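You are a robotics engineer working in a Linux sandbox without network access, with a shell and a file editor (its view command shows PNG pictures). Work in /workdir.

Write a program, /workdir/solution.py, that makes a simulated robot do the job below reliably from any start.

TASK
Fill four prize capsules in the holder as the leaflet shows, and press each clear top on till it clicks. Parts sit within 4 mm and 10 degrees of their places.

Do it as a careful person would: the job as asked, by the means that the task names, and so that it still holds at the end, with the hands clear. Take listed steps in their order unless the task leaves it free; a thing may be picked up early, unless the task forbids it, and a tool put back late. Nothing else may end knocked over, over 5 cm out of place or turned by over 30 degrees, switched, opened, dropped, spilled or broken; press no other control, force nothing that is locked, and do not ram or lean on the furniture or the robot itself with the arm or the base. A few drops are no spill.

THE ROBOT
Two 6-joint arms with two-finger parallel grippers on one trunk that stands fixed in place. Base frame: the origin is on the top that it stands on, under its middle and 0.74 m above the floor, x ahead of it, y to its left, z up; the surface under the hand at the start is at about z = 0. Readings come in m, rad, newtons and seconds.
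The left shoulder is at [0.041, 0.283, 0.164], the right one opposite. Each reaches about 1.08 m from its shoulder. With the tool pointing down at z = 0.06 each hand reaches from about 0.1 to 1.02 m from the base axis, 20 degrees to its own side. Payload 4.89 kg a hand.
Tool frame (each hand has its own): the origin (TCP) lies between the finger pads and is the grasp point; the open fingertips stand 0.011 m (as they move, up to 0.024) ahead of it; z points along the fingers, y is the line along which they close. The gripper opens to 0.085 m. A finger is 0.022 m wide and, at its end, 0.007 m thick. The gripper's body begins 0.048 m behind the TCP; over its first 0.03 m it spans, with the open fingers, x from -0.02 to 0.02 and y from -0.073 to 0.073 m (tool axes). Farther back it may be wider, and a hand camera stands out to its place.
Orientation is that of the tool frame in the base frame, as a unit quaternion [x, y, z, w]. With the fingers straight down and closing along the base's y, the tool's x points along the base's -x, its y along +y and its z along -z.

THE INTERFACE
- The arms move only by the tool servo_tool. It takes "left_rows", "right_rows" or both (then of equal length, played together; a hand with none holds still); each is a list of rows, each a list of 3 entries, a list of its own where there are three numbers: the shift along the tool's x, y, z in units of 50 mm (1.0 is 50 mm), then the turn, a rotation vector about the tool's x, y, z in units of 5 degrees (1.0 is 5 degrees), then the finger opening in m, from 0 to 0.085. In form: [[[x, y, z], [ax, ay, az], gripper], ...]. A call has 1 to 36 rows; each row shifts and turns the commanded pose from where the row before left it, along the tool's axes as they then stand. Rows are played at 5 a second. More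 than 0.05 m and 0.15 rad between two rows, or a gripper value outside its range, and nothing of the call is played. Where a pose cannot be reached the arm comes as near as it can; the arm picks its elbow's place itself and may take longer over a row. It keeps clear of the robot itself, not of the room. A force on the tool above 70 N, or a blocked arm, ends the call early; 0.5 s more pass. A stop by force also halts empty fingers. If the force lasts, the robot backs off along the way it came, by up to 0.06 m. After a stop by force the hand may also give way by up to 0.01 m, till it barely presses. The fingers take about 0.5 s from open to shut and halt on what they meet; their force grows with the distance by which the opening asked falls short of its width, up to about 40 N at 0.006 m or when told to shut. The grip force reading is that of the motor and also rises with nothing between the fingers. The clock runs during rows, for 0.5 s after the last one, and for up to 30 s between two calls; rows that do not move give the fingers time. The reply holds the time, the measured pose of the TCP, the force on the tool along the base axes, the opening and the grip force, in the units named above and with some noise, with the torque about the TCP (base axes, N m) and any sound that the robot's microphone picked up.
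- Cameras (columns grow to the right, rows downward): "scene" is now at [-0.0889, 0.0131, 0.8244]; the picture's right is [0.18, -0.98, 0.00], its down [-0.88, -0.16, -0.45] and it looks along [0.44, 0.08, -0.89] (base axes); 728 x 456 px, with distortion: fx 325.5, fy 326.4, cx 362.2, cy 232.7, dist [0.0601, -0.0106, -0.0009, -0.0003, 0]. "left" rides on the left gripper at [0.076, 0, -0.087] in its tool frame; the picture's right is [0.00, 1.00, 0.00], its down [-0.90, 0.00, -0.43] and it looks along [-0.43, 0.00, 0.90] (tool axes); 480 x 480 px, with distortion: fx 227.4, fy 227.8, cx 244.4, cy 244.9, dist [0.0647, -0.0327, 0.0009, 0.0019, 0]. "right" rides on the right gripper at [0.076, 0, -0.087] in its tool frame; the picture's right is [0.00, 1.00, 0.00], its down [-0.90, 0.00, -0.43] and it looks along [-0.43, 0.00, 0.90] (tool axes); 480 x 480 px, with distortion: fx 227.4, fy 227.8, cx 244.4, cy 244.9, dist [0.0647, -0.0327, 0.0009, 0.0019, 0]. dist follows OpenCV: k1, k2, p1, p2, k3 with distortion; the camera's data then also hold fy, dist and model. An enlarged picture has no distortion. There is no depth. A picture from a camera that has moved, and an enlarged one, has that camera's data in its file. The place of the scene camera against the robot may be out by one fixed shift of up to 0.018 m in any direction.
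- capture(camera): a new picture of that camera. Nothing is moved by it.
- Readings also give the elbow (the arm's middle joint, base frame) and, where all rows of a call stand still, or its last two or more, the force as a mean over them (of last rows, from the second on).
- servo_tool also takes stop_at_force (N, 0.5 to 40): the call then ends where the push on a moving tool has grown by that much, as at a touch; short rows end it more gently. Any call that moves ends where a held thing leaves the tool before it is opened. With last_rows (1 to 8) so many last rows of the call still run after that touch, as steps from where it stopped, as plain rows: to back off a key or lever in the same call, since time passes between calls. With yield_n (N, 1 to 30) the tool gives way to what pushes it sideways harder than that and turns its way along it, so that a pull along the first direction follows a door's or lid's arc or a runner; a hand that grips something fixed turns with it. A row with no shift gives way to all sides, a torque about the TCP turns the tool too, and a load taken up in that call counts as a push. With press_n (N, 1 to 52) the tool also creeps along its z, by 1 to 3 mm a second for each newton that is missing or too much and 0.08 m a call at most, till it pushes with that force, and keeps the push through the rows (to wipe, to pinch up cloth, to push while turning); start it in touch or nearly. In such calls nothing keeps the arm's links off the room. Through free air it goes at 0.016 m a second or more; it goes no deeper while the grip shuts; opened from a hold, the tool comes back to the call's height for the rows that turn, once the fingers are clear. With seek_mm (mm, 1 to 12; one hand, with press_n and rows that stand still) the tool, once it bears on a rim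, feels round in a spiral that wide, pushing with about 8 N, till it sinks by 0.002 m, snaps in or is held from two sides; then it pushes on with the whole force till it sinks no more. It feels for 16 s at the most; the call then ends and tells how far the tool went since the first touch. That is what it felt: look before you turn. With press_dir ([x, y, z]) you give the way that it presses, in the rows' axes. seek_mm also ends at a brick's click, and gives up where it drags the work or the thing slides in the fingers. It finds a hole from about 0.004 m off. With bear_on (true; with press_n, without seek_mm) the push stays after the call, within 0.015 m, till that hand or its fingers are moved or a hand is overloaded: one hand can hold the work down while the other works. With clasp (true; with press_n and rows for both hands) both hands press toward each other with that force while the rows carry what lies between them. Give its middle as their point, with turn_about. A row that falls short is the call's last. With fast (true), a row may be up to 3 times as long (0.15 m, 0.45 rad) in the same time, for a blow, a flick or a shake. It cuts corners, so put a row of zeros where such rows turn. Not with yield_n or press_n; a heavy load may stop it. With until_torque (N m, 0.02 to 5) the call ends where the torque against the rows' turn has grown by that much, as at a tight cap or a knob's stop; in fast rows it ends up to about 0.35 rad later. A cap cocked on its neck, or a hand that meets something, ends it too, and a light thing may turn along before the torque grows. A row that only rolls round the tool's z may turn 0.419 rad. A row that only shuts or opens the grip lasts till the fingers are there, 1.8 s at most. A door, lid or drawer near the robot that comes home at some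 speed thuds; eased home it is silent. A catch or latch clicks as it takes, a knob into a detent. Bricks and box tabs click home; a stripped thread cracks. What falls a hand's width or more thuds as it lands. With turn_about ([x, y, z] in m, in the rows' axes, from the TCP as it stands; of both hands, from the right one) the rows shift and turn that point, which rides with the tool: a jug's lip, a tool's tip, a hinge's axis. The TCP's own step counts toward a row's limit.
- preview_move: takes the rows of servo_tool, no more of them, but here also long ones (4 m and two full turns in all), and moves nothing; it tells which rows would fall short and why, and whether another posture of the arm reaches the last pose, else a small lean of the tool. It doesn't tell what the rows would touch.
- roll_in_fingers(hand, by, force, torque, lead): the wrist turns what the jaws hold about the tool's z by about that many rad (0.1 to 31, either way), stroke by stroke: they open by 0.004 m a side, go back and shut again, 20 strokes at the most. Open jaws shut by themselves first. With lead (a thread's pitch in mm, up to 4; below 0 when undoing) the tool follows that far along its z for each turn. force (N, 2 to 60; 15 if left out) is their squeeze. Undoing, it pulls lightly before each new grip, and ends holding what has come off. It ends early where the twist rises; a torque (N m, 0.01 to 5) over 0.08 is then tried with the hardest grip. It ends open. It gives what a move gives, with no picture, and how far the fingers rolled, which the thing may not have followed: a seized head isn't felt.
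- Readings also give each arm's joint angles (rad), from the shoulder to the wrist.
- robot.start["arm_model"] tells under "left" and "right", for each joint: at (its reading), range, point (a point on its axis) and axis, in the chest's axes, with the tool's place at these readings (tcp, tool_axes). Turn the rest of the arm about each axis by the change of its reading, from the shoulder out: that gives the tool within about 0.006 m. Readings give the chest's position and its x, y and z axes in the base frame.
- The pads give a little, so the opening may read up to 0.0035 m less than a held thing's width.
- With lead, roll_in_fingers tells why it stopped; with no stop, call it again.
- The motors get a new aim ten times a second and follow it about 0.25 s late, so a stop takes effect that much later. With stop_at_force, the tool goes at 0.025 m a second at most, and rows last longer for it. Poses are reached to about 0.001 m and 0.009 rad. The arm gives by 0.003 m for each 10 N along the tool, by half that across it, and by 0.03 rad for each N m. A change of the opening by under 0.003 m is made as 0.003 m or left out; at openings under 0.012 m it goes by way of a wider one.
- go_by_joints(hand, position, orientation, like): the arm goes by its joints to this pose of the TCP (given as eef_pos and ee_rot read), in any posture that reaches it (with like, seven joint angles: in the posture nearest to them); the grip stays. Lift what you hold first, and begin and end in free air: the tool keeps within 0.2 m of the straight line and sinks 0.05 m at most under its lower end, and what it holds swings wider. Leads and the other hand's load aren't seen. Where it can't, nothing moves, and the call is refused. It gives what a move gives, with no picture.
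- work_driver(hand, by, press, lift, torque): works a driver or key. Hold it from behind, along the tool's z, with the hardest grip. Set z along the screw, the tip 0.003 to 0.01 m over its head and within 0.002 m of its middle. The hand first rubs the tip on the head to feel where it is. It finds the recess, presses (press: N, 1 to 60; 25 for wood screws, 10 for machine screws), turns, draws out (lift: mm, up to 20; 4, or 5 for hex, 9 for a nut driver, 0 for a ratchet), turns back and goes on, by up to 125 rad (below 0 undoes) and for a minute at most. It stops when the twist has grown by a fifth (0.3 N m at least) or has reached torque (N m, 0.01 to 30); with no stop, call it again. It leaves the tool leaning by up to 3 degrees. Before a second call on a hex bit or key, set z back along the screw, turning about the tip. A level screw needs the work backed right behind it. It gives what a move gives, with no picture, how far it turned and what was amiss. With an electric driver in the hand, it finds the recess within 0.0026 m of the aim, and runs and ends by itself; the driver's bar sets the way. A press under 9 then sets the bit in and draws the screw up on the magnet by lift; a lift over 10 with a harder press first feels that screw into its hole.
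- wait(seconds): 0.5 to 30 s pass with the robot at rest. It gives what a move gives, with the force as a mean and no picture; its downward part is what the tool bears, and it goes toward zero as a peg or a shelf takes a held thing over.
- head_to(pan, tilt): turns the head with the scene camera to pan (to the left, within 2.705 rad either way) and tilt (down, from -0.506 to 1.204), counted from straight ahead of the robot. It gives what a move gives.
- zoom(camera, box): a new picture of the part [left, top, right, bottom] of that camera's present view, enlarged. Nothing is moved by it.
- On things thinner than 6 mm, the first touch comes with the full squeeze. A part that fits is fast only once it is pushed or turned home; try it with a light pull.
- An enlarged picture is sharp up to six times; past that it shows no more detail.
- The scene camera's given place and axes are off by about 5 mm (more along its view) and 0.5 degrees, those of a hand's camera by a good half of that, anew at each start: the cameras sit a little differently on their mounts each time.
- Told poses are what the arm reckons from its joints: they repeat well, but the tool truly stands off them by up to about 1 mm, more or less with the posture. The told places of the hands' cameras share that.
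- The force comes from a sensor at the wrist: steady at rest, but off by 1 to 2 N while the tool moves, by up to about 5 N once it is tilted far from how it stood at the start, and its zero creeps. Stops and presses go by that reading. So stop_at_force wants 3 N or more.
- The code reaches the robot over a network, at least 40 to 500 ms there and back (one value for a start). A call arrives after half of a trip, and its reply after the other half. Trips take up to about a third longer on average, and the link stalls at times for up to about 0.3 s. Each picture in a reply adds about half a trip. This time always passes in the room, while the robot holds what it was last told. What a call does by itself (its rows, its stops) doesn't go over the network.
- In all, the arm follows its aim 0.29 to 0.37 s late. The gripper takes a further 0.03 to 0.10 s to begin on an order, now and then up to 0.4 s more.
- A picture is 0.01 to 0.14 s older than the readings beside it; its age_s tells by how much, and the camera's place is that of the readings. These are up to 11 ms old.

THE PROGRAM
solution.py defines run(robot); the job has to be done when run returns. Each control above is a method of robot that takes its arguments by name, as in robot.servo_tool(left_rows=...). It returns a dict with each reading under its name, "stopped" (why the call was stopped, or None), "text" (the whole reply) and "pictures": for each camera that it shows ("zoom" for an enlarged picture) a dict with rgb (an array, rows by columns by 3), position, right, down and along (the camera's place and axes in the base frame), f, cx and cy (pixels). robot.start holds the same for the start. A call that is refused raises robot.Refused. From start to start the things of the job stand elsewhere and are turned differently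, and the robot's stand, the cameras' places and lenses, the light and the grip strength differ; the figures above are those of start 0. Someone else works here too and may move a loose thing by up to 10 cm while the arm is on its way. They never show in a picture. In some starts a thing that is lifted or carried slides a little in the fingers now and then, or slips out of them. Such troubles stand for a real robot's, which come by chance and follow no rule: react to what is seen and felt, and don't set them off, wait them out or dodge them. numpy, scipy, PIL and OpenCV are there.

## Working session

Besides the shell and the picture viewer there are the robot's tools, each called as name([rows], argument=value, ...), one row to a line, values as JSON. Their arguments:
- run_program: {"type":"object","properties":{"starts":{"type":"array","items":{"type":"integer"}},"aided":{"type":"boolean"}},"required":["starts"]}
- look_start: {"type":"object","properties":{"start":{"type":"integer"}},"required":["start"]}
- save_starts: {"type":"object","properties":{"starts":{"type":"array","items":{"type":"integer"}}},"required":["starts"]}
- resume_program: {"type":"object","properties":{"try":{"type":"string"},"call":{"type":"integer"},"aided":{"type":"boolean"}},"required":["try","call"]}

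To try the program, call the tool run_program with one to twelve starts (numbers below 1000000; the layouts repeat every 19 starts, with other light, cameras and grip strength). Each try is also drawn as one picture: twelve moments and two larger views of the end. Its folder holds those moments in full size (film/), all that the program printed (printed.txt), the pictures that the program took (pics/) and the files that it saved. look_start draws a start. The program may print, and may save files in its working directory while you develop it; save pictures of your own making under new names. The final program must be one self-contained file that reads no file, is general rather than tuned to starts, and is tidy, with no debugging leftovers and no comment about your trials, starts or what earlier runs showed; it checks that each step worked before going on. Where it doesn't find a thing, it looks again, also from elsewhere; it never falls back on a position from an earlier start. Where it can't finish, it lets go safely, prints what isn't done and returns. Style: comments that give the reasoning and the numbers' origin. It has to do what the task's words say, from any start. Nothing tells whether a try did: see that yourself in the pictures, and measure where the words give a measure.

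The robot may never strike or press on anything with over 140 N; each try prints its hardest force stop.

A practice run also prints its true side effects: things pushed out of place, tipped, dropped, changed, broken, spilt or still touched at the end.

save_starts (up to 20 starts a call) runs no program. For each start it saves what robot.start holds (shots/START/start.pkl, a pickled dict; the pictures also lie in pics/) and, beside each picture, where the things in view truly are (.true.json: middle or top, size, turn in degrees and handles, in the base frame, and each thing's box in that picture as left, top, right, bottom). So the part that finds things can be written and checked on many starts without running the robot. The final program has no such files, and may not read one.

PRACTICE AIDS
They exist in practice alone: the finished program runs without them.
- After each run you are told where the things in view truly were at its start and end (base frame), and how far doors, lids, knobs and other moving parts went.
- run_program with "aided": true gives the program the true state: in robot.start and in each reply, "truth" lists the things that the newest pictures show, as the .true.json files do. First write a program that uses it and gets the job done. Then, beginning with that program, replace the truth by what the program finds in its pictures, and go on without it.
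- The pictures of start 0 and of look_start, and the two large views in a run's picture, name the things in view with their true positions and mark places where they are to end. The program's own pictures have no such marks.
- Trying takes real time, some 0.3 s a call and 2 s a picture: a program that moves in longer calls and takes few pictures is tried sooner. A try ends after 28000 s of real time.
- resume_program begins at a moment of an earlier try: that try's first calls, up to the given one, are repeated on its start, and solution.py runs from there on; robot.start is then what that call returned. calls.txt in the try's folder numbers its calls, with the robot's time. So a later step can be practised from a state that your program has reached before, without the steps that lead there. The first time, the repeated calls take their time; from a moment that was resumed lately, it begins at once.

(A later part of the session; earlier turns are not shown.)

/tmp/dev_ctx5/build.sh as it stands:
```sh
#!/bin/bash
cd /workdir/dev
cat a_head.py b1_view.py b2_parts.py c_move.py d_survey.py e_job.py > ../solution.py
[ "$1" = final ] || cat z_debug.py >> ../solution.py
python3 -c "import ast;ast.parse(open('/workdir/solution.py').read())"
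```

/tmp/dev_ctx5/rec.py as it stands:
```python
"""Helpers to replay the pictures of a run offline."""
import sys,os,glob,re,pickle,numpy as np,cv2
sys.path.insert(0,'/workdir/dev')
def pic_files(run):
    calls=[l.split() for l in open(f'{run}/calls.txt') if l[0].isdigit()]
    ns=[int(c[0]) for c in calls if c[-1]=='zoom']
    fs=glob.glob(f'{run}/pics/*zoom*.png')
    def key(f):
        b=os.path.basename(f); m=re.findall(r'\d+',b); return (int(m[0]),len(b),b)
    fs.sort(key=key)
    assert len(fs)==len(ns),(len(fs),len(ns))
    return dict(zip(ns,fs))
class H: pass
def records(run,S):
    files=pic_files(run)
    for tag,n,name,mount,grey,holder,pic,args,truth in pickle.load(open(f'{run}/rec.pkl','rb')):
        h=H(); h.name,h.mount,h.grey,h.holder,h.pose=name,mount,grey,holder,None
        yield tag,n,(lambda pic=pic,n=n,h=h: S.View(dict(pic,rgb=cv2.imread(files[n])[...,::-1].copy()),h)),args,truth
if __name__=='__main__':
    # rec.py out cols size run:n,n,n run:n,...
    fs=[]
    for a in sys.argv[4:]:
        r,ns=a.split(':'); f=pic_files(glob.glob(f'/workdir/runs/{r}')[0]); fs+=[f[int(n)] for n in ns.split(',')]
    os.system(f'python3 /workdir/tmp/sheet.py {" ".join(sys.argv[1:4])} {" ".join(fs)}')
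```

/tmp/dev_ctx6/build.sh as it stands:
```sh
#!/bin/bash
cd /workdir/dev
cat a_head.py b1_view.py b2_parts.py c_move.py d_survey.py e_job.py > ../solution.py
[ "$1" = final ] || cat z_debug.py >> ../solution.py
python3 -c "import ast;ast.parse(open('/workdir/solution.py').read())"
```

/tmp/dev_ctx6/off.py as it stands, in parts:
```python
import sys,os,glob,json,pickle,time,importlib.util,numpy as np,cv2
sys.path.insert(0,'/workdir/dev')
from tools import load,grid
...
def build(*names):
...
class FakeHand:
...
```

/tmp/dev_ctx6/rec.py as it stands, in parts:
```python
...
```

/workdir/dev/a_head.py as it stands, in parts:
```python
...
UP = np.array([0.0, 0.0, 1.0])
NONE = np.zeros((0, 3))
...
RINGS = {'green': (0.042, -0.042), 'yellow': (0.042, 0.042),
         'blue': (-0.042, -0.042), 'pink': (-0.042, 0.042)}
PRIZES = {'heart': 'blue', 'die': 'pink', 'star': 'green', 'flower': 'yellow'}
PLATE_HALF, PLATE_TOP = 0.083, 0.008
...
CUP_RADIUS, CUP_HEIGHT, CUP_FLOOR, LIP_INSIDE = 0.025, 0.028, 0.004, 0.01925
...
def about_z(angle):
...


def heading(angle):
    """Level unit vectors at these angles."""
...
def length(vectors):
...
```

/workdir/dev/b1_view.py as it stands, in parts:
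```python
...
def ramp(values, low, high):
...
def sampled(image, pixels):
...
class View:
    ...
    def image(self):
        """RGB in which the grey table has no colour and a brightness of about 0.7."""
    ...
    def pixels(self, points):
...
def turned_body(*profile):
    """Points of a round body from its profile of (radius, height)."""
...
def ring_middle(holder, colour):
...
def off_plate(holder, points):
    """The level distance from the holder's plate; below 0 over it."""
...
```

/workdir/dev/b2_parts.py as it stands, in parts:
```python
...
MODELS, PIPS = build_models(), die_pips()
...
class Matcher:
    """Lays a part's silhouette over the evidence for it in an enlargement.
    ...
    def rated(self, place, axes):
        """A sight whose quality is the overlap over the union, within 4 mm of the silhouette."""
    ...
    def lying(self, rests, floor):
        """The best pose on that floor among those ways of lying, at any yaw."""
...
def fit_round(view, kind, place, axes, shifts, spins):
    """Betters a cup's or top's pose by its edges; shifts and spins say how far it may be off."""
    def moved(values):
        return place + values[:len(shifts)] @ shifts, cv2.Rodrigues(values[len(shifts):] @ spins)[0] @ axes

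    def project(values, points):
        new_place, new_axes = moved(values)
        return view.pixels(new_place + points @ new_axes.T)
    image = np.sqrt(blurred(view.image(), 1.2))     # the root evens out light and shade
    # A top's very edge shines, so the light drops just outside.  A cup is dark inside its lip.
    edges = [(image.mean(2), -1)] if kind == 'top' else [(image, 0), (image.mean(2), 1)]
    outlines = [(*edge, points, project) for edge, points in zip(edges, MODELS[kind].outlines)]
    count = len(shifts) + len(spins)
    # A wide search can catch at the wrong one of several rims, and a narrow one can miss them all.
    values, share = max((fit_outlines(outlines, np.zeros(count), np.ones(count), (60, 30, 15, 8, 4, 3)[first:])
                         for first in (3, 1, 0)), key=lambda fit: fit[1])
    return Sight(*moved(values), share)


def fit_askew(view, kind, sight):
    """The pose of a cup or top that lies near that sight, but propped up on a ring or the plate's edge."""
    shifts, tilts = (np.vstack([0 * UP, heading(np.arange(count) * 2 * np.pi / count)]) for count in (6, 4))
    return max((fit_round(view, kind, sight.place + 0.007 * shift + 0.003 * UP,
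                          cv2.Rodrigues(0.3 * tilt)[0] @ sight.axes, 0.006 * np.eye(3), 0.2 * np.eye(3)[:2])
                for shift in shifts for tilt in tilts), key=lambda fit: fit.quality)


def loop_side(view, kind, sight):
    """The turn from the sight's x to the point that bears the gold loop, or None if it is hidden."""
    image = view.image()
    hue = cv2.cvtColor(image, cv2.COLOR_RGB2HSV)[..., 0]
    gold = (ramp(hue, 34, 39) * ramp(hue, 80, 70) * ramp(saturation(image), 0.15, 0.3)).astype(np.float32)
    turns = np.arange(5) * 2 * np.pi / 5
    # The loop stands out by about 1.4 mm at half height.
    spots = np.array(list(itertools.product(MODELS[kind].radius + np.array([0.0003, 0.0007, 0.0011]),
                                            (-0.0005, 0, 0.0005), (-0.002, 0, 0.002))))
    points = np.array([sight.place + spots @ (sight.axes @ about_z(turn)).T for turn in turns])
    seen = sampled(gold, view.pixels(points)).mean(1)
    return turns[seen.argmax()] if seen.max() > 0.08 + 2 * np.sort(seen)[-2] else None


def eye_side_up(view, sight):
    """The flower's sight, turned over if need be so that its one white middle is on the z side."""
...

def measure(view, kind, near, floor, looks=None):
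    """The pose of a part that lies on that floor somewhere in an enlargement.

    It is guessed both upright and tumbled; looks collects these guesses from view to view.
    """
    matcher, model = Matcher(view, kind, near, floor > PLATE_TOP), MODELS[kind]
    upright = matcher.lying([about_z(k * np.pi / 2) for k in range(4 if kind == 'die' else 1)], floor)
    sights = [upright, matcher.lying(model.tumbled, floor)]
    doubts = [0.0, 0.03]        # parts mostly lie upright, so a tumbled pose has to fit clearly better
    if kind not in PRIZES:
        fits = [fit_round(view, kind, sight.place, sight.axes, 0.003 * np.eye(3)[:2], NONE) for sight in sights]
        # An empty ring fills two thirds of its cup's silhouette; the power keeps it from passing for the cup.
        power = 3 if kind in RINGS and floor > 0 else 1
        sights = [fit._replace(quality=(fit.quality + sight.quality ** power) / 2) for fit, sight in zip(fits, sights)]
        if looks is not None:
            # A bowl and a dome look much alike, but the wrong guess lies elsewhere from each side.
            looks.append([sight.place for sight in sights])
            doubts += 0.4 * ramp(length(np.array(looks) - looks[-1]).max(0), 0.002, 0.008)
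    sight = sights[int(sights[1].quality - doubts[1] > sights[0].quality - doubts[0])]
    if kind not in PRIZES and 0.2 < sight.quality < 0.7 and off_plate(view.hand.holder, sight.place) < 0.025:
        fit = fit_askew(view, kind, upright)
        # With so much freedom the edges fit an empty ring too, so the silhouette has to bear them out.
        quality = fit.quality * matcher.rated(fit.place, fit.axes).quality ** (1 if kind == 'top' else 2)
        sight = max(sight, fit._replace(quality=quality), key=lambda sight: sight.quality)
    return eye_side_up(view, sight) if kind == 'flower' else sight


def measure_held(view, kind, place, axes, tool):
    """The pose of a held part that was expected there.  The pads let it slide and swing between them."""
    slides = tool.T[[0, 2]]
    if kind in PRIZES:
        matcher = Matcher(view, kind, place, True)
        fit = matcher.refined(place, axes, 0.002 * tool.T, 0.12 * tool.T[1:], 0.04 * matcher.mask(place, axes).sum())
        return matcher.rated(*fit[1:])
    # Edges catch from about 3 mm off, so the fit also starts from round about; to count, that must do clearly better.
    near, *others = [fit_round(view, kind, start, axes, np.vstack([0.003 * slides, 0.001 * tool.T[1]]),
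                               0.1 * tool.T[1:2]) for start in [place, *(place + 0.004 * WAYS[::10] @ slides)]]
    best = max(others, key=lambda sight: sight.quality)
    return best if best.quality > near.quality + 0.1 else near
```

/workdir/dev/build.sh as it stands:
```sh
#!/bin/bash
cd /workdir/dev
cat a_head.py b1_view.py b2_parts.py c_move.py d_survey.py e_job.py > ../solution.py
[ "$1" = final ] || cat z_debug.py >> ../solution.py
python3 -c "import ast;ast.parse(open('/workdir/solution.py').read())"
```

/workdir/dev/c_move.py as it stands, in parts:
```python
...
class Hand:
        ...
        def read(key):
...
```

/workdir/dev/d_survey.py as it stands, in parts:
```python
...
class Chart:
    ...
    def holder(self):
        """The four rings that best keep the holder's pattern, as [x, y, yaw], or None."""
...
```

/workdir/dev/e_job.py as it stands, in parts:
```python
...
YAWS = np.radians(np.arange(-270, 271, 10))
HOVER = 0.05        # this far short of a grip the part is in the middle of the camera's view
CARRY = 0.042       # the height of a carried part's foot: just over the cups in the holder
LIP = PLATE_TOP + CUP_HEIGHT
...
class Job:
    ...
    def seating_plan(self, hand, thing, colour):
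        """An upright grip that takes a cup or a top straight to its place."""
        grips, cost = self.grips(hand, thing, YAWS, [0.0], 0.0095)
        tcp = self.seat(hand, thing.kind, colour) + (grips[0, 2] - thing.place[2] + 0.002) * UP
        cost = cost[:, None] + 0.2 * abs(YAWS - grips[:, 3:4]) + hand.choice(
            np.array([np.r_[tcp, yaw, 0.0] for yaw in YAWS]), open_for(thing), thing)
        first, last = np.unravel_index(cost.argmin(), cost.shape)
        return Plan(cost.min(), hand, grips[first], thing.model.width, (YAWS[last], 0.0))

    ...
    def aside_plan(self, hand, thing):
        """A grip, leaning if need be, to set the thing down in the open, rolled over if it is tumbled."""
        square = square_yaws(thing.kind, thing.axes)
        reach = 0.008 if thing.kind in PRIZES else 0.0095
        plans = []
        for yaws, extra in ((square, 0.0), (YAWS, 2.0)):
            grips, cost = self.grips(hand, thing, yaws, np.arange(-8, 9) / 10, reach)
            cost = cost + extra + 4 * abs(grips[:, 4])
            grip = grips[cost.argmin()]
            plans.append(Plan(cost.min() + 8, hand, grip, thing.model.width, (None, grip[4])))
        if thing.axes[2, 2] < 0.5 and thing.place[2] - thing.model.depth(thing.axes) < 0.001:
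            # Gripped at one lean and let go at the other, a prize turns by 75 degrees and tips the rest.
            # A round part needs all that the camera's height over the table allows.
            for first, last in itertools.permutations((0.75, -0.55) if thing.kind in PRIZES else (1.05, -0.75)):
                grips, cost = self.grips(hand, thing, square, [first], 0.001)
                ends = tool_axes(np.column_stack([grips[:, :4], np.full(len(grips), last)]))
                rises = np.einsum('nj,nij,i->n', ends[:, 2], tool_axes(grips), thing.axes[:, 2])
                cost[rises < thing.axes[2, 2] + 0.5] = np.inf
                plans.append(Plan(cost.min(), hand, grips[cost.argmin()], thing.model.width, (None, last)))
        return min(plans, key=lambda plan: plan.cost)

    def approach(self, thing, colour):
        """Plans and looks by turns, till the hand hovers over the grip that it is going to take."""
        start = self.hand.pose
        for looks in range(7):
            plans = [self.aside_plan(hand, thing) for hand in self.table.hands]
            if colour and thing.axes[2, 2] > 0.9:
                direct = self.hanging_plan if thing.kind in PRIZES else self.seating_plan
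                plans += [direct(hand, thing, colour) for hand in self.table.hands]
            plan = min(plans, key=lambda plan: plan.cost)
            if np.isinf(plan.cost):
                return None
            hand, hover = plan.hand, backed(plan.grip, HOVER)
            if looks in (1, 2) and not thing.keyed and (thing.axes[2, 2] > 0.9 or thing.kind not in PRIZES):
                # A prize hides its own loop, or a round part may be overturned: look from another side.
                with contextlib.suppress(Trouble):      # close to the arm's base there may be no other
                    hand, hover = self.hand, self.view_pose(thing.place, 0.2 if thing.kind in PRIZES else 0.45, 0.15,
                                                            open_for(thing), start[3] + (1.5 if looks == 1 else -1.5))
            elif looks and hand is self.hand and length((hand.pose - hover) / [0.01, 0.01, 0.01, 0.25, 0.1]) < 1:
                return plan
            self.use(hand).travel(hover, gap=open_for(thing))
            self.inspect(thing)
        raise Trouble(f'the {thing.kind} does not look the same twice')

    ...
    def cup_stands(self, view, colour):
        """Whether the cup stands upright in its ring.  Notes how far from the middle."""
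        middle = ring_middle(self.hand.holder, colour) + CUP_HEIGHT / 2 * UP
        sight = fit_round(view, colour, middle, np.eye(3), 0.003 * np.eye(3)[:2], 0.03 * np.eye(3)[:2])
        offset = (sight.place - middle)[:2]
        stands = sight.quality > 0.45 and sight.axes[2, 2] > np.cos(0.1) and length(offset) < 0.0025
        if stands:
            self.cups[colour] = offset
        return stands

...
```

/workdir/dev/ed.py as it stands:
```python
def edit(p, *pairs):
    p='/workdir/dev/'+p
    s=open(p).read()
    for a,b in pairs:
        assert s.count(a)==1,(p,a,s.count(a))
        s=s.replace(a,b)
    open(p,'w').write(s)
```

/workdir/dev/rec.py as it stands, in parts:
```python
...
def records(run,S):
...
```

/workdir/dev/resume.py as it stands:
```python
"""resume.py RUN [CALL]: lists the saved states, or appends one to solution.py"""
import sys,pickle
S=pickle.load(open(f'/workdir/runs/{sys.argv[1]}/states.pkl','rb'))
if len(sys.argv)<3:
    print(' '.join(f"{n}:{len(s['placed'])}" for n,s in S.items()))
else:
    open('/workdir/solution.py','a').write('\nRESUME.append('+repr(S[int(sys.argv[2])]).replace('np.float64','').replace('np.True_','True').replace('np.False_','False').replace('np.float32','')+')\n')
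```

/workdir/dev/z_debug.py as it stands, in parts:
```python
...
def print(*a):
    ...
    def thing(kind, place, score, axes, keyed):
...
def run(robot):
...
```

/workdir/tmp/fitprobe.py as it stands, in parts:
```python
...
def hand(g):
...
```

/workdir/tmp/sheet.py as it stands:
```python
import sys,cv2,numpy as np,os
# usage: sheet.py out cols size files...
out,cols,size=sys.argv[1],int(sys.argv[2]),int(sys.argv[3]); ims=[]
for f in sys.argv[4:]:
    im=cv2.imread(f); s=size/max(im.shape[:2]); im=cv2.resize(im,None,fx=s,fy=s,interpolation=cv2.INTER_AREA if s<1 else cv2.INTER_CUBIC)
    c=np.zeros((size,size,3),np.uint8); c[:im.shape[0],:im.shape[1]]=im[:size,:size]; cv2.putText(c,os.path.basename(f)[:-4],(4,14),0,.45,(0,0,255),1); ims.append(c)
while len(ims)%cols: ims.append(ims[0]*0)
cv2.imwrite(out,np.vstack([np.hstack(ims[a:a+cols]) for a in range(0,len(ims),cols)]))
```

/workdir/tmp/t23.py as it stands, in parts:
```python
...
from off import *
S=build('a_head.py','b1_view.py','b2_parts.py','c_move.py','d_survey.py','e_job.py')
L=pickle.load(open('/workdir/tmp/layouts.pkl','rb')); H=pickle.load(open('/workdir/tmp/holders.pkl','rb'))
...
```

```bash
cd /workdir; grep "lie green" runs/057*/log.txt | grep "/17[0-9]\|/16[0-9]" | cut -c1-100 | head -14; python3 dev/rec.py tmp/a.png 4 300 057_start122:72,75,78,81,84,916,919,202
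```

```text
[72 108s]  lie green l [0.252, -0.114, 0.022] q 0.59 err [-0.9, 0.4, -5.0] tilt 180/165
[75 111s]  lie green l [0.254, -0.115, 0.022] q 0.56 err [1.4, -1.0, -5.0] tilt 0/165
[78 115s]  lie green l [0.253, -0.113, 0.022] q 0.60 err [-0.1, 1.3, -5.0] tilt 180/165
[81 121s]  lie green l [0.253, -0.114, 0.022] q 0.51 err [-0.1, -0.1, -5.0] tilt 0/165
[84 125s]  lie green l [0.253, -0.114, 0.022] q 0.58 err [-0.3, -0.1, -5.0] tilt 0/165
[104 153s]  lie green l [0.273, -0.096, 0.022] q 0.50 err [-9.9, -3.7, -6.0] tilt 0/167
[107 159s]  lie green l [0.282, -0.094, 0.022] q 0.54 err [-0.8, -1.6, -6.0] tilt 0/167
[110 167s]  lie green l [0.283, -0.091, 0.022] q 0.45 err [0.1, 0.8, -6.0] tilt 0/167
[113 171s]  lie green l [0.278, -0.085, 0.022] q 0.35 err [-5.1, 7.4, -6.0] tilt 0/167
[499 698s]  lie green l [0.278, -0.085, 0.022] q 0.36 err [-5.4, 7.2, -6.0] tilt 0/167
[583 837s]  lie green l [0.283, -0.093, 0.022] q 0.54 err [0.1, -0.6, -6.0] tilt 0/167
[586 843s]  lie green l [0.283, -0.091, 0.022] q 0.54 err [0.4, 0.8, -6.0] tilt 0/167
[589 850s]  lie green l [0.282, -0.094, 0.022] q 0.52 err [-0.5, -1.6, -6.0] tilt 0/167
[592 854s]  lie green l [0.28, -0.092, 0.022] q 0.46 err [-2.7, -0.2, -6.0] tilt 180/167Traceback (most recent call last):
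  File "/workdir/dev/rec.py", line 23, in <module>
    r,ns=a.split(':'); f=pic_files(glob.glob(f'/workdir/runs/{r}')[0]); fs+=[f[int(n)] for n in ns.split(',')]
                                                                             ~^^^^^^^^
KeyError: 202
```

```bash
cd /workdir; sed -n '/^\[84 /,/^\[119 /p' runs/057*/log.txt | cut -c1-140; grep "lie green" runs/057*/log.txt | grep "/171" | head -5 | cut -c1-100; python3 dev/rec.py tmp/a.png 4 300 057_start122:72,75,81,90,107,113,916,586
```

```text
[84 125s]  lie green l [0.253, -0.114, 0.022] q 0.58 err [-0.3, -0.1, -5.0] tilt 0/165
[84 125s] pick green left [0.253, -0.114, 0.04, 0.349, 0.0]
[90 137s]  held green q 0.40 moved [-2.3, -0.1, -3.2] err [1.2, 1.2, -2.0] tilt 1/165 | exp err [-1.0, 0.5, -5.2] tilt 0/165 gap 0.0496 17.8
[93 139s]  held green q 0.39 moved [-1.6, 0.2, 3.1] err [1.1, 1.5, -7.9] tilt 2/165 | exp err [-0.3, 0.7, -4.8] tilt 0/165 gap 0.0496 17.5
[96 145s]  put short 2.9 [0.5, -0.6, 2.8] [0.281, -0.093, 0.039, 0.349, 0.0]
[101 150s]  cup green False err [-2.0, -0.7, -6.0] tilt 0/167
[104 153s]  lie green l [0.273, -0.096, 0.022] q 0.50 err [-9.9, -3.7, -6.0] tilt 0/167
[107 159s]  lie green l [0.282, -0.094, 0.022] q 0.54 err [-0.8, -1.6, -6.0] tilt 0/167
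[110 167s]  lie green l [0.283, -0.091, 0.022] q 0.45 err [0.1, 0.8, -6.0] tilt 0/167
[113 171s]  lie green l [0.278, -0.085, 0.022] q 0.35 err [-5.1, 7.4, -6.0] tilt 0/167
Trying again: the green is not where it was seen.
[113 171s] RECOVER [0.283, -0.091, 0.09, -1.222, 0.0] 
[116 175s] note 1 top(0.33,-0.40)1.1 top(0.19,-0.41)1.1 yellow(0.35,0.11)1.0 top(0.10,-0.00)1.0 heart(0.36,-0.25)1.0 die(0.18,0.12)0.9 flowe
[119 178s]  cup green True err [0.1, -0.5, -6.0] tilt 0/167
[916 1370s]  lie green l [0.265, -0.102, 0.022] q 0.59 err [-0.5, -0.1, -8.5] tilt 0/171
[919 1375s]  lie green l [0.285, -0.09, 0.022] q 0.34 err [19.4, 11.9, -8.5] tilt 0/171
[951 1418s]  lie green r [0.267, -0.102, 0.022] q 0.58 err [1.0, 0.0, -8.5] tilt 0/171
[954 1423s]  lie green r [0.266, -0.102, 0.022] q 0.56 err [0.3, 0.0, -8.5] tilt 0/171
[957 1428s]  lie green r [0.267, -0.101, 0.022] q 0.46 err [1.2, 1.3, -8.5] tilt 180/171
```

View /workdir/tmp/a.png

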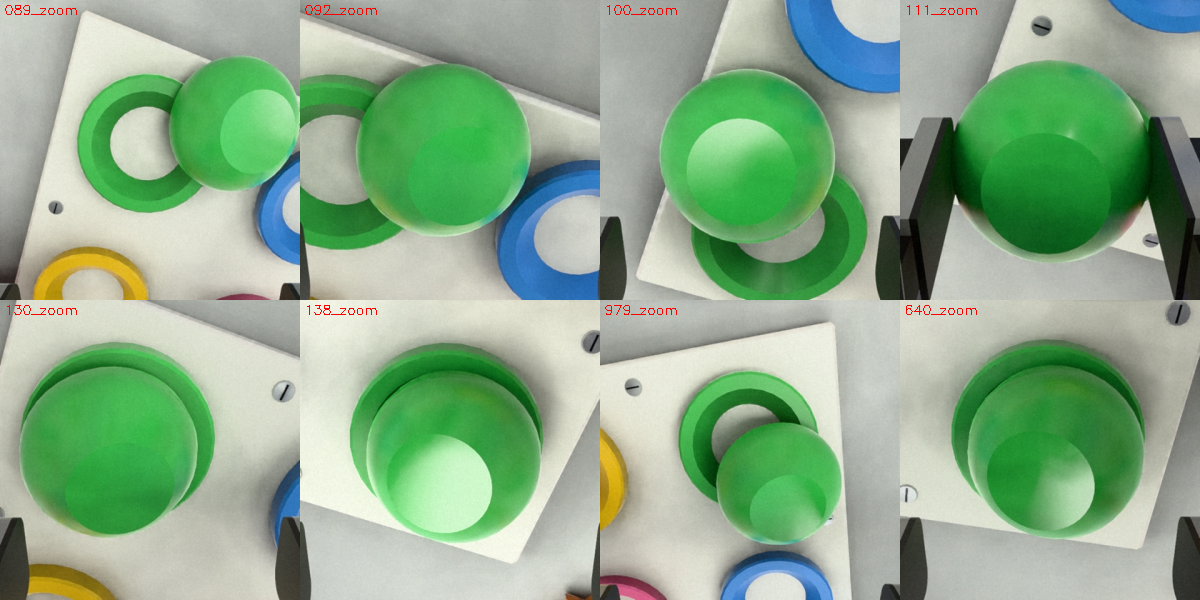

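```bash
cd /workdir; cat > tmp/t34.py <<'E'
import sys,time,glob,collections; sys.path.insert(0,'/workdir/dev')
from off import *; import rec
from multiprocessing import Pool
S=build('a_head.py','b1_view.py','b2_parts.py')
def ratio(view,s):
    im=view.image().mean(2)
    a,b=(S.sampled(im,view.pixels(s.place+S.turned_body((r,0.014))@s.axes.T)[None])[0] for r in (0.018,0.0202))
    return np.percentile(a/(b+1e-3),[25,50,75])
def job(run):
    out=[]
    for tag,n,view,args,truth in rec.records(run,S):
        if tag=='held' or args[0] not in S.RINGS: continue
        try: v=view()
        except KeyError: continue
        kind=args[0]
        if tag=='cup':
            m=S.ring_middle(v.hand.holder,kind)+0.014*S.UP
            s=S.fit_round(v,kind,m,np.eye(3),0.003*np.eye(3)[:2],0.03*np.eye(3)[:2]); q=1
        else:
            u=S.Matcher(v,kind,args[1],False).lying([np.eye(3)],args[2]); q=u.quality
            if q<0.5: continue
            s=S.fit_round(v,kind,u.place,u.axes,0.003*np.eye(3)[:2],S.NONE)
            if S.off_plate(v.hand.holder,s.place)<0.025 and s.quality<0.7: s=S.fit_askew(v,kind,u)
        c=[a for a in truth if 'cup' in a['name'] and S.length(np.array(a['centre'])-s.place)<0.016]
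        cls='none' if not c else 'up' if c[0]['tilt']<4 else 'askew' if c[0]['tilt']<60 else 'over'
        if cls=='none' and S.off_plate(v.hand.holder,s.place)>0: continue
        out.append((tag+' '+cls,run[14:17]+run[-3:],n,kind,s.quality,*ratio(v,s)))
    return out
runs=[r for p in sys.argv[1:] for r in sorted(glob.glob(f'/workdir/runs/{p}_*'))]
with Pool(8) as P: R=sum(P.map(job,runs),[])
for k in sorted({r[0] for r in R}):
    X=[r for r in R if r[0]==k]; A=np.array([r[4:] for r in X])
    print(k,len(X),'share',np.percentile(A[:,0],[0,5,50,100]).round(2),'r25',np.percentile(A[:,1],[0,5,50,95,100]).round(2),'r50',np.percentile(A[:,2],[0,5,50,95,100]).round(2))
    X.sort(key=lambda r:r[6]*(1 if 'over' in k or 'none' in k else -1)); print('    ',[(r[1],r[2],r[3],round(float(r[4]),2),round(float(r[6]),2)) for r in X[:4]])
E
nproc; timeout 550 python3 tmp/t34.py 055 056 057 050 048
```

```text
2
cup askew 11 share [0.22 0.23 0.3  0.43] r25 [0.34 0.34 0.38 0.57 0.58] r50 [0.45 0.45 0.6  0.86 0.93]
     [('055128', 177, 'blue', 0.24, 0.93), ('055128', 329, 'blue', 0.23, 0.8), ('057122', 298, 'pink', 0.36, 0.67), ('055128', 739, 'blue', 0.29, 0.65)]
cup over 3 share [0.41 0.41 0.42 0.47] r25 [0.84 0.84 0.85 0.9  0.9 ] r50 [0.92 0.92 0.94 0.95 0.96]
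     [('057122', 119, 'green', 0.47, 0.92), ('057122', 580, 'green', 0.41, 0.94), ('057122', 101, 'green', 0.42, 0.96)]
cup up 422 share [0.55 0.67 0.73 0.82] r25 [0.14 0.19 0.3  0.44 0.5 ] r50 [0.25 0.34 0.45 0.59 0.7 ]
     [('048105', 294, 'yellow', 0.72, 0.7), ('050114', 97, 'yellow', 0.7, 0.66), ('050113', 99, 'yellow', 0.73, 0.64), ('055113', 95, 'yellow', 0.7, 0.64)]
lie askew 77 share [0.19 0.25 0.82 0.92] r25 [0.17 0.24 0.36 0.83 0.97] r50 [0.2  0.33 0.48 0.96 1.02]
     [('055128', 432, 'blue', 0.23, 1.02), ('055128', 618, 'blue', 0.24, 1.0), ('055128', 525, 'blue', 0.28, 1.0), ('057122', 666, 'green', 0.2, 0.99)]
lie none 111 share [0.08 0.08 0.28 0.78] r25 [0.46 0.54 0.84 0.93 0.97] r50 [0.62 0.75 0.96 1.   1.03]
     [('057122', 960, 'green', 0.38, 0.62), ('057122', 1049, 'green', 0.45, 0.65), ('055111', 650, 'green', 0.78, 0.74), ('055111', 558, 'green', 0.77, 0.74)]
lie over 71 share [0.17 0.2  0.3  0.63] r25 [0.58 0.61 0.87 0.98 1.  ] r50 [0.78 0.85 0.97 1.01 1.14]
     [('057122', 957, 'green', 0.35, 0.78), ('057122', 110, 'green', 0.45, 0.81), ('057122', 1082, 'green', 0.49, 0.85), ('057122', 78, 'green', 0.49, 0.85)]
lie up 302 share [0.28 0.6  0.84 0.96] r25 [0.12 0.18 0.35 0.46 0.73] r50 [0.15 0.27 0.46 0.62 0.94]
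     [('048102', 93, 'yellow', 0.3, 0.94), ('056131', 206, 'green', 0.28, 0.9), ('057122', 451, 'pink', 0.66, 0.87), ('056131', 209, 'green', 0.51, 0.73)]
```

```bash
cd /workdir; python3 dev/rec.py tmp/a.png 4 300 048_start102:93 056_start131:206,209 057_start122:451; grep "^\[451 \|^\[448 \|^\[454 " runs/057*/log.txt | cut -c1-120; grep "^\[93 " runs/048_start102/log.txt | cut -c1-120
```

```text
[448 630s] note 8 pink(0.20,-0.01)1.0 top(0.33,-0.40)1.1 top(0.10,-0.01)1.1 top(0.19,-0.41)1.0 top(0.08,-0.18)1.0 heart(
[448 630s] rummage pink
[451 639s]  lie pink r [0.198, -0.009, 0.022] q 0.66 err [-0.4, -0.5, -0.0] tilt 0/0
[93 169s]  lie yellow r [0.111, -0.224, 0.014] q 0.64 err [0.4, 1.0, 0.0] tilt 0/0
[93 169s] RECOVER [0.169, -0.201, 0.082, 0.0, 0.2] 
```

View /workdir/tmp/a.png

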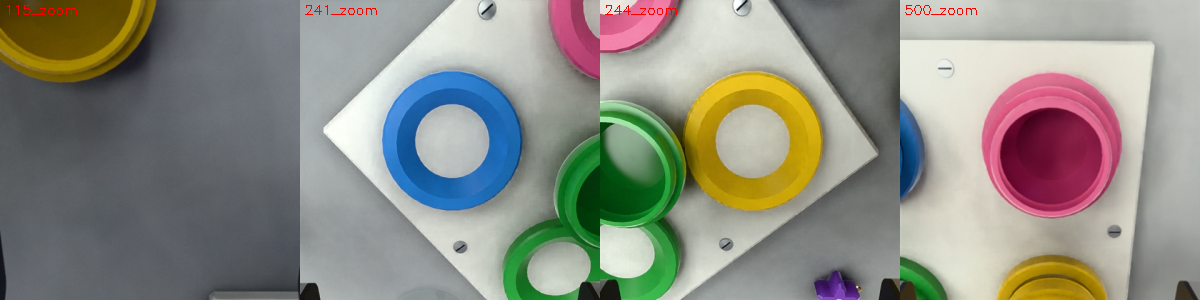

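```bash
cd /workdir/dev; cat > /tmp/e1.py <<'E'
from ed import edit
s=open('b2_parts.py').read()
a=s.index('def fit_askew'); b=s.index('def loop_side'); s=s[:a]+'''def lying_round(matcher, rests, floor):
    """The best pose of a cup or top that is that way up: level on that floor, or propped up on the holder."""
    view, kind, sight = matcher.view, matcher.kind, matcher.lying(rests, floor)
    level = fit_round(view, kind, sight.place, sight.axes, 0.003 * np.eye(3)[:2], NONE)
    # An empty ring fills two thirds of its cup's silhouette; the powers keep it from passing for the cup.
    power = 3 if kind in RINGS and floor > 0 else 1
    if level.quality < 0.65 and sight.quality > 0.3 and off_plate(view.hand.holder, sight.place) < 0.025:
        shifts, tilts = (np.vstack([0 * UP, heading(np.arange(count) * 2 * np.pi / count)]) for count in (6, 4))
        askew = max((fit_round(view, kind, sight.place + 0.007 * shift + 0.004 * UP,
                               cv2.Rodrigues(0.3 * tilt)[0] @ sight.axes, 0.006 * np.eye(3), 0.2 * np.eye(3)[:2])
                     for shift in shifts for tilt in tilts), key=lambda fit: fit.quality)
        if askew.quality > max(0.5, level.quality + 0.1):
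            return askew._replace(quality=askew.quality * matcher.rated(*askew[:2]).quality ** min(power, 2))
    return level._replace(quality=(level.quality + sight.quality ** power) / 2)


def hollow(view, sight):
    """Whether a cup shows its mouth there: just inside, it has 0.3 to 0.7 of the lip's brightness."""
    circles = turned_body((0.018, CUP_HEIGHT / 2), (0.0202, CUP_HEIGHT / 2)).reshape(2, -1, 3)
    inside, lip = sampled(view.image().mean(2), view.pixels(sight.place + circles @ sight.axes.T))
    return np.median(inside / (lip + 0.001)) < 0.75


'''+s[b:]
a=s.index('def measure(view'); b=s.index('def measure_held'); s=s[:a]+'''def measure(view, kind, near, floor, looks=None):
    """The pose of a part that lies on that floor somewhere in an enlargement.

    It is guessed both upright and tumbled; looks collects a top's guesses from view to view.
    """
    matcher = Matcher(view, kind, near, floor > PLATE_TOP)
    ways = [about_z(k * np.pi / 2) for k in range(4 if kind == 'die' else 1)], MODELS[kind].tumbled
    sights = [matcher.lying(rests, floor) if kind in PRIZES else lying_round(matcher, rests, floor) for rests in ways]
    if kind in RINGS:
        return sights[0 if hollow(view, sights[0]) else 1]
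    doubts = [0.0, 0.03]        # parts mostly lie upright, so a tumbled pose has to fit clearly better
    if kind == 'top' and looks is not None:
        # A clear bowl and a clear dome look much alike, but the wrong guess lies elsewhere from each side.
        looks.append([sight.place for sight in sights])
        doubts += 0.4 * ramp(length(np.array(looks) - looks[-1]).max(0), 0.002, 0.008)
    sight = sights[int(sights[1].quality - doubts[1] > sights[0].quality - doubts[0])]
    return eye_side_up(view, sight) if kind == 'flower' else sight


'''+s[b:]
open('b2_parts.py','w').write(s)
edit('b2_parts.py',
("""    edges = [(image.mean(2), -1)] if kind == 'top' else [(image, 0), (image.mean(2), 1)]
""","""    edges = [(image.mean(2), -1)] if kind == 'top' else [(image, 0)] + [(image.mean(2), 1)] * int(axes[2, 2] > 0)
"""),
("# A top's very edge shines, so the light drops just outside.  A cup is dark inside its lip.","# A top's very edge shines, so the light drops just outside.  A cup is dark inside its lip, if that is up."))
edit('e_job.py',
("""        if kind not in PRIZES:
            thing.keyed = sight.axes[2, 2] > 0.9 and sight.quality > 0.85 or len(thing.looks) > 2
""","""        if kind not in PRIZES:
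            thing.keyed = kind != 'top' or sight.axes[2, 2] > 0.9 and sight.quality > 0.85 or len(thing.looks) > 2
"""),
("""        stands = sight.quality > 0.45 and sight.axes[2, 2] > np.cos(0.1) and length(offset) < 0.0025
""","""        stands = (sight.quality > 0.45 and hollow(view, sight)
                  and sight.axes[2, 2] > np.cos(0.1) and length(offset) < 0.0025)
"""),
("# A prize hides its own loop, or a round part may be overturned","# A prize hides its own loop, or a top may be overturned"))
E
PYTHONPATH=. python3 /tmp/e1.py; cd ..; cat > tmp/t35.py <<'E'
import sys,time,glob,collections; sys.path.insert(0,'/workdir/dev')
from off import *; import rec
from multiprocessing import Pool
S=build('a_head.py','b1_view.py','b2_parts.py')
def job(run):
    out=[]
    for tag,n,view,args,truth in rec.records(run,S):
        if tag!='lie' or args[0] not in S.RINGS or '111' in run and n>350: continue
        try: v=view()
        except KeyError: continue
        s=S.measure(v,*args[:3])
        if s.quality<0.2: continue
        c=[a for a in truth if 'cup' in a['name'] and S.length(np.array(a['centre'])-s.place)<0.016]
        on=S.off_plate(v.hand.holder,s.place)<0.02
        cls='none' if not c else 'up' if c[0]['tilt']<4 else 'askew' if c[0]['tilt']<60 else 'over'
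        err=S.length(np.array(c[0]['centre'])-s.place)*1e3 if c else 0
        whole=v.inside(v.pixels(s.place+S.MODELS['blue'].points)).mean()>0.9
        if whole: out.append((('holder ' if on else 'table ')+cls,run[14:17]+run[-3:],n,args[0],s.quality,err,(s.axes[2,2]<0)==(cls=='over')))
    return out
runs=[r for p in sys.argv[1:] for r in sorted(glob.glob(f'/workdir/runs/{p}_*'))]
with Pool(2) as P: R=sum(P.map(job,runs,1),[])
for k in sorted({r[0] for r in R}):
    X=[r for r in R if r[0]==k]; A=np.array([r[4:] for r in X])
    print(k,len(X),'q',np.percentile(A[:,0],[0,10,50,90,100]).round(2),'err',np.percentile(A[:,1],[50,90,100]).round(1),'side right',A[:,2].mean().round(2))
    X=[r for r in X if (r[4]>0.45 if 'none' in k else r[4]<0.45 or r[5]>4 or not r[6])]; print('    ',len(X),[(r[1],r[2],round(float(r[4]),2),round(float(r[5])),bool(r[6])) for r in X[:6]])
E
timeout 570 python3 tmp/t35.py 055 056 057
```

```text
holder askew 67 q [0.31 0.47 0.62 0.76 0.89] err [1.3 1.8 9. ] side right 1.0
     7 [('055128', 127, 0.31, 2, True), ('055128', 234, 0.4, 1, True), ('055128', 780, 0.41, 1, True), ('057122', 272, 0.64, 9, True), ('057122', 301, 0.37, 2, True), ('057122', 310, 0.36, 2, True)]
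holder none 15 q [0.28 0.32 0.5  0.51 0.51] err [0. 0. 0.] side right 0.13
     8 [('055111', 149, 0.51, 0, False), ('055111', 190, 0.51, 0, False), ('055111', 241, 0.51, 0, False), ('055111', 282, 0.51, 0, False), ('055111', 333, 0.51, 0, False), ('055126', 223, 0.51, 0, False)]
holder over 21 q [0.38 0.48 0.6  0.68 0.72] err [1.4 2.  2.6] side right 1.0
     2 [('057122', 113, 0.41, 1, True), ('057122', 499, 0.38, 1, True)]
holder up 40 q [0.53 0.6  0.71 0.75 0.83] err [1.3 1.6 1.9] side right 1.0
     0 []
table none 13 q [0.45 0.67 0.82 0.96 0.98] err [0. 0. 0.] side right 0.0
     12 [('055125', 95, 0.94, 0, False), ('055125', 98, 0.98, 0, False), ('055125', 101, 0.89, 0, False), ('055125', 104, 0.86, 0, False), ('056129', 73, 0.78, 0, False), ('056129', 76, 0.81, 0, False)]
table over 45 q [0.65 0.72 0.8  0.91 0.99] err [1.3 2.  2.4] side right 1.0
     0 []
table up 120 q [0.59 0.75 0.91 0.94 0.96] err [1.1 1.7 2.5] side right 1.0
     0 []
```

```bash
cd /workdir/dev; cat > /tmp/e1.py <<'E'
from ed import edit
edit('e_job.py',
("""        reach = 0.008 if thing.kind in PRIZES else 0.0095
        plans = []
        for yaws, extra in ((square, 0.0), (YAWS, 2.0)):
            grips, cost = self.grips(hand, thing, yaws, np.arange(-8, 9) / 10, reach)
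""","""        plans = []
        # Second best is a grip across a prize's corners, and third a shallow one that keeps above the rings.
        for yaws, reach, extra in ((square, REACH, 0.0), (YAWS, REACH, 2.0), (YAWS, 0.003, 5.0)):
            grips, cost = self.grips(hand, thing, yaws, np.arange(-8, 9) / 10, reach)
"""),
("self.grips(hand, thing, YAWS, [0.0], 0.0095)","self.grips(hand, thing, YAWS, [0.0], REACH)"),
("""CARRY = 0.042 ""","""REACH = 0.0095      # how far the fingertips go past a part's waist, if the floor allows
CARRY = 0.042 """))
E
PYTHONPATH=. python3 /tmp/e1.py; ./build.sh; cat x_rounds.py >> ../solution.py; echo "GROUP='cup'; ROUNDS=3; CHAOS.update(cup=0.8, most=99, within=(0.04,0.12), cap=1500, seed=1)" >> ../solution.py; python3 resume.py 055_start122 54
```

```text
(no output)
```

resume_program(try="055_start122", call=54, aided=true)

```text
start 122: the program ran to its end; ended at 1824 s after 1215 calls; force stops 0; side effects: none; picture: runs/058_start122/film.png
truly, at the start (base frame, m): capsule cup middle [0.343, 0.021, 0.014], turned 48.0 degrees; dice prize middle [0.179, 0.119, 0.009], turned 175.0 degrees; capsule cup middle [0.258, 0.314, 0.014], turned -37.0 degrees; heart prize middle [0.362, -0.253, 0.008], turned 47.0 degrees; capsule cup middle [0.351, 0.114, 0.014], turned -2.0 degrees; flower prize middle [0.382, 0.222, 0.008], turned 168.0 degrees; capsule cup middle [0.269, 0.126, 0.014], turned -161.0 degrees; star prize middle [0.356, -0.146, 0.008], turned 65.0 degrees; capsule top middle [0.096, -0.003, 0.014], turned 41.0 degrees; capsule top middle [0.329, -0.404, 0.014], turned 121.0 degrees; capsule top middle [0.075, -0.177, 0.014], turned 85.0 degrees; leaflet middle [0.512, -0.094, 0.133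], turned -90.0 degrees; twine reel middle [0.57, -0.53, 0.03], turned -100.0 degrees
truly, at the end (base frame, m): dice prize middle [0.179, 0.119, 0.009], turned 175.0 degrees; capsule cup middle [0.279, 0.263, 0.014], turned -40.0 degrees; heart prize middle [0.362, -0.253, 0.008], turned 47.0 degrees; capsule cup middle [0.237, 0.178, 0.014], turned 44.0 degrees; flower prize middle [0.382, 0.222, 0.008], turned 168.0 degrees; capsule cup middle [0.282, -0.092, 0.022], turned -2.0 degrees; star prize middle [0.356, -0.146, 0.008], turned 65.0 degrees; capsule top middle [0.096, -0.003, 0.014], turned 41.0 degrees; capsule top middle [0.185, -0.409, 0.014], turned -1.0 degrees; capsule top middle [0.329, -0.404, 0.014], turned 121.0 degrees; capsule top middle [0.075, -0.177, 0.014], turned 85.0 degrees; case cover middle [0.342, 0.638, 0.058], turned -90.0 degrees; twine reel middle [0.57, -0.53, 0.03], turned -100.0 degrees; taper insert middle [0.325, 0.9, 0.008], turned -90.0 degrees
```

```bash
cd /workdir; python3 tmp/s2.py 058 | cut -c1-260; grep "ROUND\|Stopped\|CAP\|Trying" runs/058*/log.txt | grep -v slipped | cut -c1-150 | uniq -c
```

```text
== 058_start122
   [85] CHAOS yellow [0.043 0.041] | .51 76mm 171/0 | .36 77mm 180/0 | survey | .51 75mm 171/0 | .53 73mm 180/0 | .99 2mm 180/180 | .77 2mm 180/180 | .83 2mm 180/180 | 150 pick yellow
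   [178] CHAOS yellow [0.049 0.087] | .51 77mm 171/0 | .99 2mm 180/180 | .83 1mm 180/180 | 200 pick yellow
   [228] CHAOS yellow [0.061 0.142] | .99 1mm 180/180 | .82 1mm 180/180 | 238 pick yellow
   [266] CHAOS yellow [0.043 0.042] | .69 1mm 0/0 | 276 cup yellow
   [305] CHAOS blue [-0.033 -0.018] | .51 80mm 171/0 | .73 1mm 0/0 | .73 1mm 1/0 | 318 pick blue
   [432] CHAOS green [ 0.065 -0.032] | .50 86mm 171/0 | .93 2mm 0/0 | 451 pick green
   [459] CHAOS green [ 0.076 -0.025] | .50 91mm 170/0 | .61 8mm 180/0 | .93 1mm 0/0 | 472 pick green
   [480] CHAOS green [ 0.076 -0.019] | .50 91mm 171/0 | .51 10mm 0/0 | survey | .50 91mm 171/0 | .67 8mm 180/0 | survey | .50 87mm 170/0 | .55 8mm 180/0 | .35 91mm 180/0 | .92 1mm 0/0 | 582 pick green
   [590] CHAOS green [ 0.059 -0.03 ] | .50 83mm 171/0 | survey | .50 83mm 171/0 | .55 8mm 180/0 | .94 1mm 0/0 | 647 pick green
   [655] CHAOS green [ 0.059 -0.034] | .50 105mm 171/0 | .88 1mm 0/0 | 674 pick green
   [682] CHAOS green [ 0.066 -0.037] | .50 nt | .86 nt | .78 nt | 704 pick green
   [732] CHAOS green [ 0.042 -0.041] | .61 5mm 180/22 | .84 1mm 21/22 | .88 0mm 21/22 | 745 pick green
   [753] CHAOS green [ 0.044 -0.061] | .37 78mm 6/0 | .93 1mm 0/0 | 772 pick green
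   [780] CHAOS green [ 0.036 -0.079] | .38 127mm 6/180 | .35 120mm 180/180 | .83 1mm 180/180 | .73 1mm 180/180 | 802 pick green
   [830] CHAOS green [ 0.042 -0.041] | .37 94mm 6/180 | .77 0mm 180/180 | .80 1mm 180/180 | 852 pick green
   [880] CHAOS green [ 0.044 -0.11 ] | .37 107mm 6/0 | .93 1mm 0/0 | 899 pick green
   [907] CHAOS green [ 0.049 -0.103] | .37 102mm 6/0 | .92 1mm 0/0 | 926 pick green
   [934] CHAOS green [ 0.047 -0.089] | .37 155mm 6/180 | survey | .50 152mm 171/180 | .80 1mm 180/180 | .77 0mm 180/180 | 996 pick green
   [1026] CHAOS green [ 0.041 -0.041] | .37 73mm 5/0 | survey | .50 72mm 171/0 | survey | .50 69mm 171/0 | .31 68mm 180/0 | .91 1mm 0/0 | 1135 pick green
   [1143] CHAOS green [ 0.038 -0.065] | .50 64mm 176/0 | .48 64mm 180/0 | survey | .50 69mm 171/0 | survey | .50 64mm 171/0 | .33 65mm 180/0 | .91 1mm 0/0 | 1252 pick green
   Stopped: 20 attempts have not got the green cup on its ring.  Not done: the green cup on its ring; the yellow cup on its ring; the blue cup on its ring; the pink cup on i
      3 Trying again: there is no room to set the yellow down.
      1 [355 539s] ROUND 0
      4 Trying again: there is no room to set the green down.
      1 Stopped: 20 attempts have not got the green cup on its ring.  Not done: the green cup on its ring; the yellow cup on its ring; the blue cup on its rin
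```

```bash
cd /workdir; awk '/^\[48[0-9] /,/^\[583 /' runs/058*/log.txt | grep "note\|pick\|lie green.*q 0.[6-9]" | sed 's/\(top\|die\|star\|heart\|flower\|yellow\|blue\|pink\)([^)]*)[0-9.]* *//g' | cut -c1-130; awk '/^\[1026 /,/^\[1253 /' runs/058*/log.txt | grep "note\|pick\|lie green.*q 0.[6-9]" | sed 's/\(top\|die\|star\|heart\|flower\|yellow\|blue\|pink\)([^)]*)[0-9.]* *//g' | cut -c1-130; cd dev; ./build.sh; cat x_rounds.py >> ../solution.py; echo "GROUP='top'; ROUNDS=3; CHAOS.update(top=0.65, most=99, within=(0.02,0.10), cap=1400, seed=1)" >> ../solution.py; python3 resume.py 050_start116 355
```

```text
[484 749s] note 1 green(0.35,-0.05)1.0 
[522 789s] note 8 green(0.35,-0.05)0.7 
[528 804s]  lie green r [0.35, -0.046, 0.022] q 0.67 err [-1.1, -0.8, 8.0] tilt 180/0
[567 850s] note 12 green(0.35,-0.04)1.0 
[582 880s]  lie green l [0.35, -0.046, 0.014] q 0.92 err [-0.9, -0.6, 0.0] tilt 0/0
[582 880s] pick green left [0.35, -0.046, 0.032, -0.175, 0.0]
[594 896s] note 1 green(0.35,-0.06)1.0 
[632 935s] note 8 green(0.35,-0.07)0.8 
[647 961s]  lie green r [0.35, -0.061, 0.014] q 0.94 err [0.1, -0.8, 0.0] tilt 0/0
[647 961s] pick green right [0.35, -0.061, 0.032, 0.0, 0.0]
[659 977s] note 1 green(0.38,-0.07)1.0 
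[674 994s]  lie green r [0.378, -0.072, 0.014] q 0.88 err [-0.4, -0.4, 0.0] tilt 0/0
[674 994s] pick green right [0.378, -0.072, 0.032, 0.0, 0.0]
[686 1010s] note 1 green(0.38,-0.00)1.0 
[701 1028s]  lie green r [0.382, -0.005, 0.014] q 0.86 no truth
[704 1032s]  lie green r [0.382, -0.004, 0.014] q 0.78 no truth
[704 1032s] pick green right [0.371, -0.004, 0.025, 0.0, -0.75]
[721 1066s] note 1 green(0.32,-0.20)1.0 
[724 1070s]  lie green r [0.321, -0.198, 0.014] q 0.92 err [0.3, -0.8, 0.0] tilt 0/0
[724 1070s] pick green right [0.321, -0.198, 0.032, 0.0, 0.0]
[736 1087s] note 1 green(0.29,-0.15)0.9
[739 1090s]  lie green r [0.289, -0.149, 0.022] q 0.61 err [0.8, -3.6, 3.5] tilt 180/22
[742 1095s]  lie green r [0.288, -0.145, 0.018] q 0.84 err [-0.1, -0.1, -0.6] tilt 21/22
[745 1100s]  lie green r [0.288, -0.145, 0.018] q 0.88 err [0.2, -0.1, -0.4] tilt 21/22
[745 1100s] pick green right [0.288, -0.148, 0.036, -0.873, 0.0]
[757 1119s] note 1 green(0.27,-0.17)1.0 
[772 1137s]  lie green r [0.271, -0.167, 0.014] q 0.93 err [-0.4, -0.7, -0.0] tilt 0/0
[772 1137s] pick green right [0.271, -0.167, 0.032, -1.222, 0.0]
[784 1153s] note 1 green(0.21,-0.19)0.9
[799 1172s]  lie green r [0.211, -0.194, 0.014] q 0.83 err [-0.2, 0.5, 0.0] tilt 180/180
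[802 1176s]  lie green r [0.211, -0.193, 0.014] q 0.73 err [0.2, 0.8, -0.0] tilt 180/180
[802 1176s] pick green right [0.207, -0.182, 0.025, -1.222, -0.75]
[819 1211s] note 1 green(0.24,-0.23)1.0 
[822 1215s]  lie green r [0.239, -0.235, 0.014] q 0.92 err [-0.4, -0.4, 0.0] tilt 0/0
[822 1215s] pick green right [0.239, -0.235, 0.032, -0.873, 0.0]
[834 1232s] note 1 green(0.27,-0.18)0.9
[849 1250s]  lie green r [0.269, -0.182, 0.014] q 0.77 err [-0.3, 0.3, 0.0] tilt 180/180
[852 1254s]  lie green r [0.27, -0.181, 0.014] q 0.80 err [0.5, 0.6, -0.0] tilt 180/180
[852 1254s] pick green right [0.262, -0.172, 0.025, -0.873, -0.75]
[869 1288s] note 1 green(0.28,-0.23)1.0 
[872 1292s]  lie green r [0.286, -0.229, 0.014] q 0.92 err [0.1, -0.9, 0.0] tilt 0/0
[872 1292s] pick green right [0.286, -0.229, 0.032, -0.873, 0.0]
[884 1309s] note 1 green(0.29,-0.20)1.0 
[899 1327s]  lie green r [0.293, -0.195, 0.014] q 0.93 err [-0.0, -0.8, 0.0] tilt 0/0
[899 1327s] pick green right [0.293, -0.195, 0.032, -0.873, 0.0]
[911 1343s] note 1 green(0.29,-0.19)1.0 
[926 1362s]  lie green r [0.293, -0.19, 0.014] q 0.92 err [0.4, -0.4, 0.0] tilt 0/0
[926 1362s] pick green right [0.293, -0.19, 0.032, -0.873, 0.0]
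[938 1378s] note 1 green(0.24,-0.23)0.7
[976 1418s] note 8 green(0.24,-0.24)1.0 
[993 1451s]  lie green r [0.242, -0.24, 0.014] q 0.80 err [-1.1, -0.8, 0.0] tilt 180/180
[996 1456s]  lie green r [0.243, -0.239, 0.014] q 0.77 err [-0.4, 0.3, 0.0] tilt 180/180
[996 1456s] pick green right [0.234, -0.231, 0.025, -0.698, -0.75]
[1015 1493s] note 1 green(0.27,-0.22)1.0 
[1018 1497s]  lie green r [0.271, -0.224, 0.014] q 0.92 err [-0.3, -0.5, 0.0] tilt 0/0
[1018 1497s] pick green right [0.271, -0.224, 0.032, -0.698, 0.0]
[1030 1514s] note 1 green(0.27,-0.16)1.0 
[1068 1554s] note 8 green(0.26,-0.16)0.8 
[1120 1619s] note 12 green(0.27,-0.16)0.9 
[1135 1647s]  lie green r [0.27, -0.161, 0.014] q 0.91 err [-0.5, -0.4, 0.0] tilt 0/0
[1135 1647s] pick green right [0.27, -0.161, 0.032, 1.396, 0.0]
[1147 1663s] note 1 green(0.28,-0.16)1.0 
[1185 1702s] note 8 green(0.28,-0.16)0.7 
[1237 1768s] note 12 green(0.28,-0.16)0.9 
[1252 1795s]  lie green r [0.283, -0.158, 0.014] q 0.91 err [-0.8, -0.6, 0.0] tilt 0/0
[1252 1795s] pick green right [0.283, -0.158, 0.032, 1.571, 0.0]
[1030 1514s] note 1 green(0.27,-0.16)1.0 
[1068 1554s] note 8 green(0.26,-0.16)0.8 
[1120 1619s] note 12 green(0.27,-0.16)0.9 
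[1135 1647s]  lie green r [0.27, -0.161, 0.014] q 0.91 err [-0.5, -0.4, 0.0] tilt 0/0
[1135 1647s] pick green right [0.27, -0.161, 0.032, 1.396, 0.0]
[1147 1663s] note 1 green(0.28,-0.16)1.0 
[1185 1702s] note 8 green(0.28,-0.16)0.7 
[1237 1768s] note 12 green(0.28,-0.16)0.9 
[1252 1795s]  lie green r [0.283, -0.158, 0.014] q 0.91 err [-0.8, -0.6, 0.0] tilt 0/0
[1252 1795s] pick green right [0.283, -0.158, 0.032, 1.571, 0.0]
```

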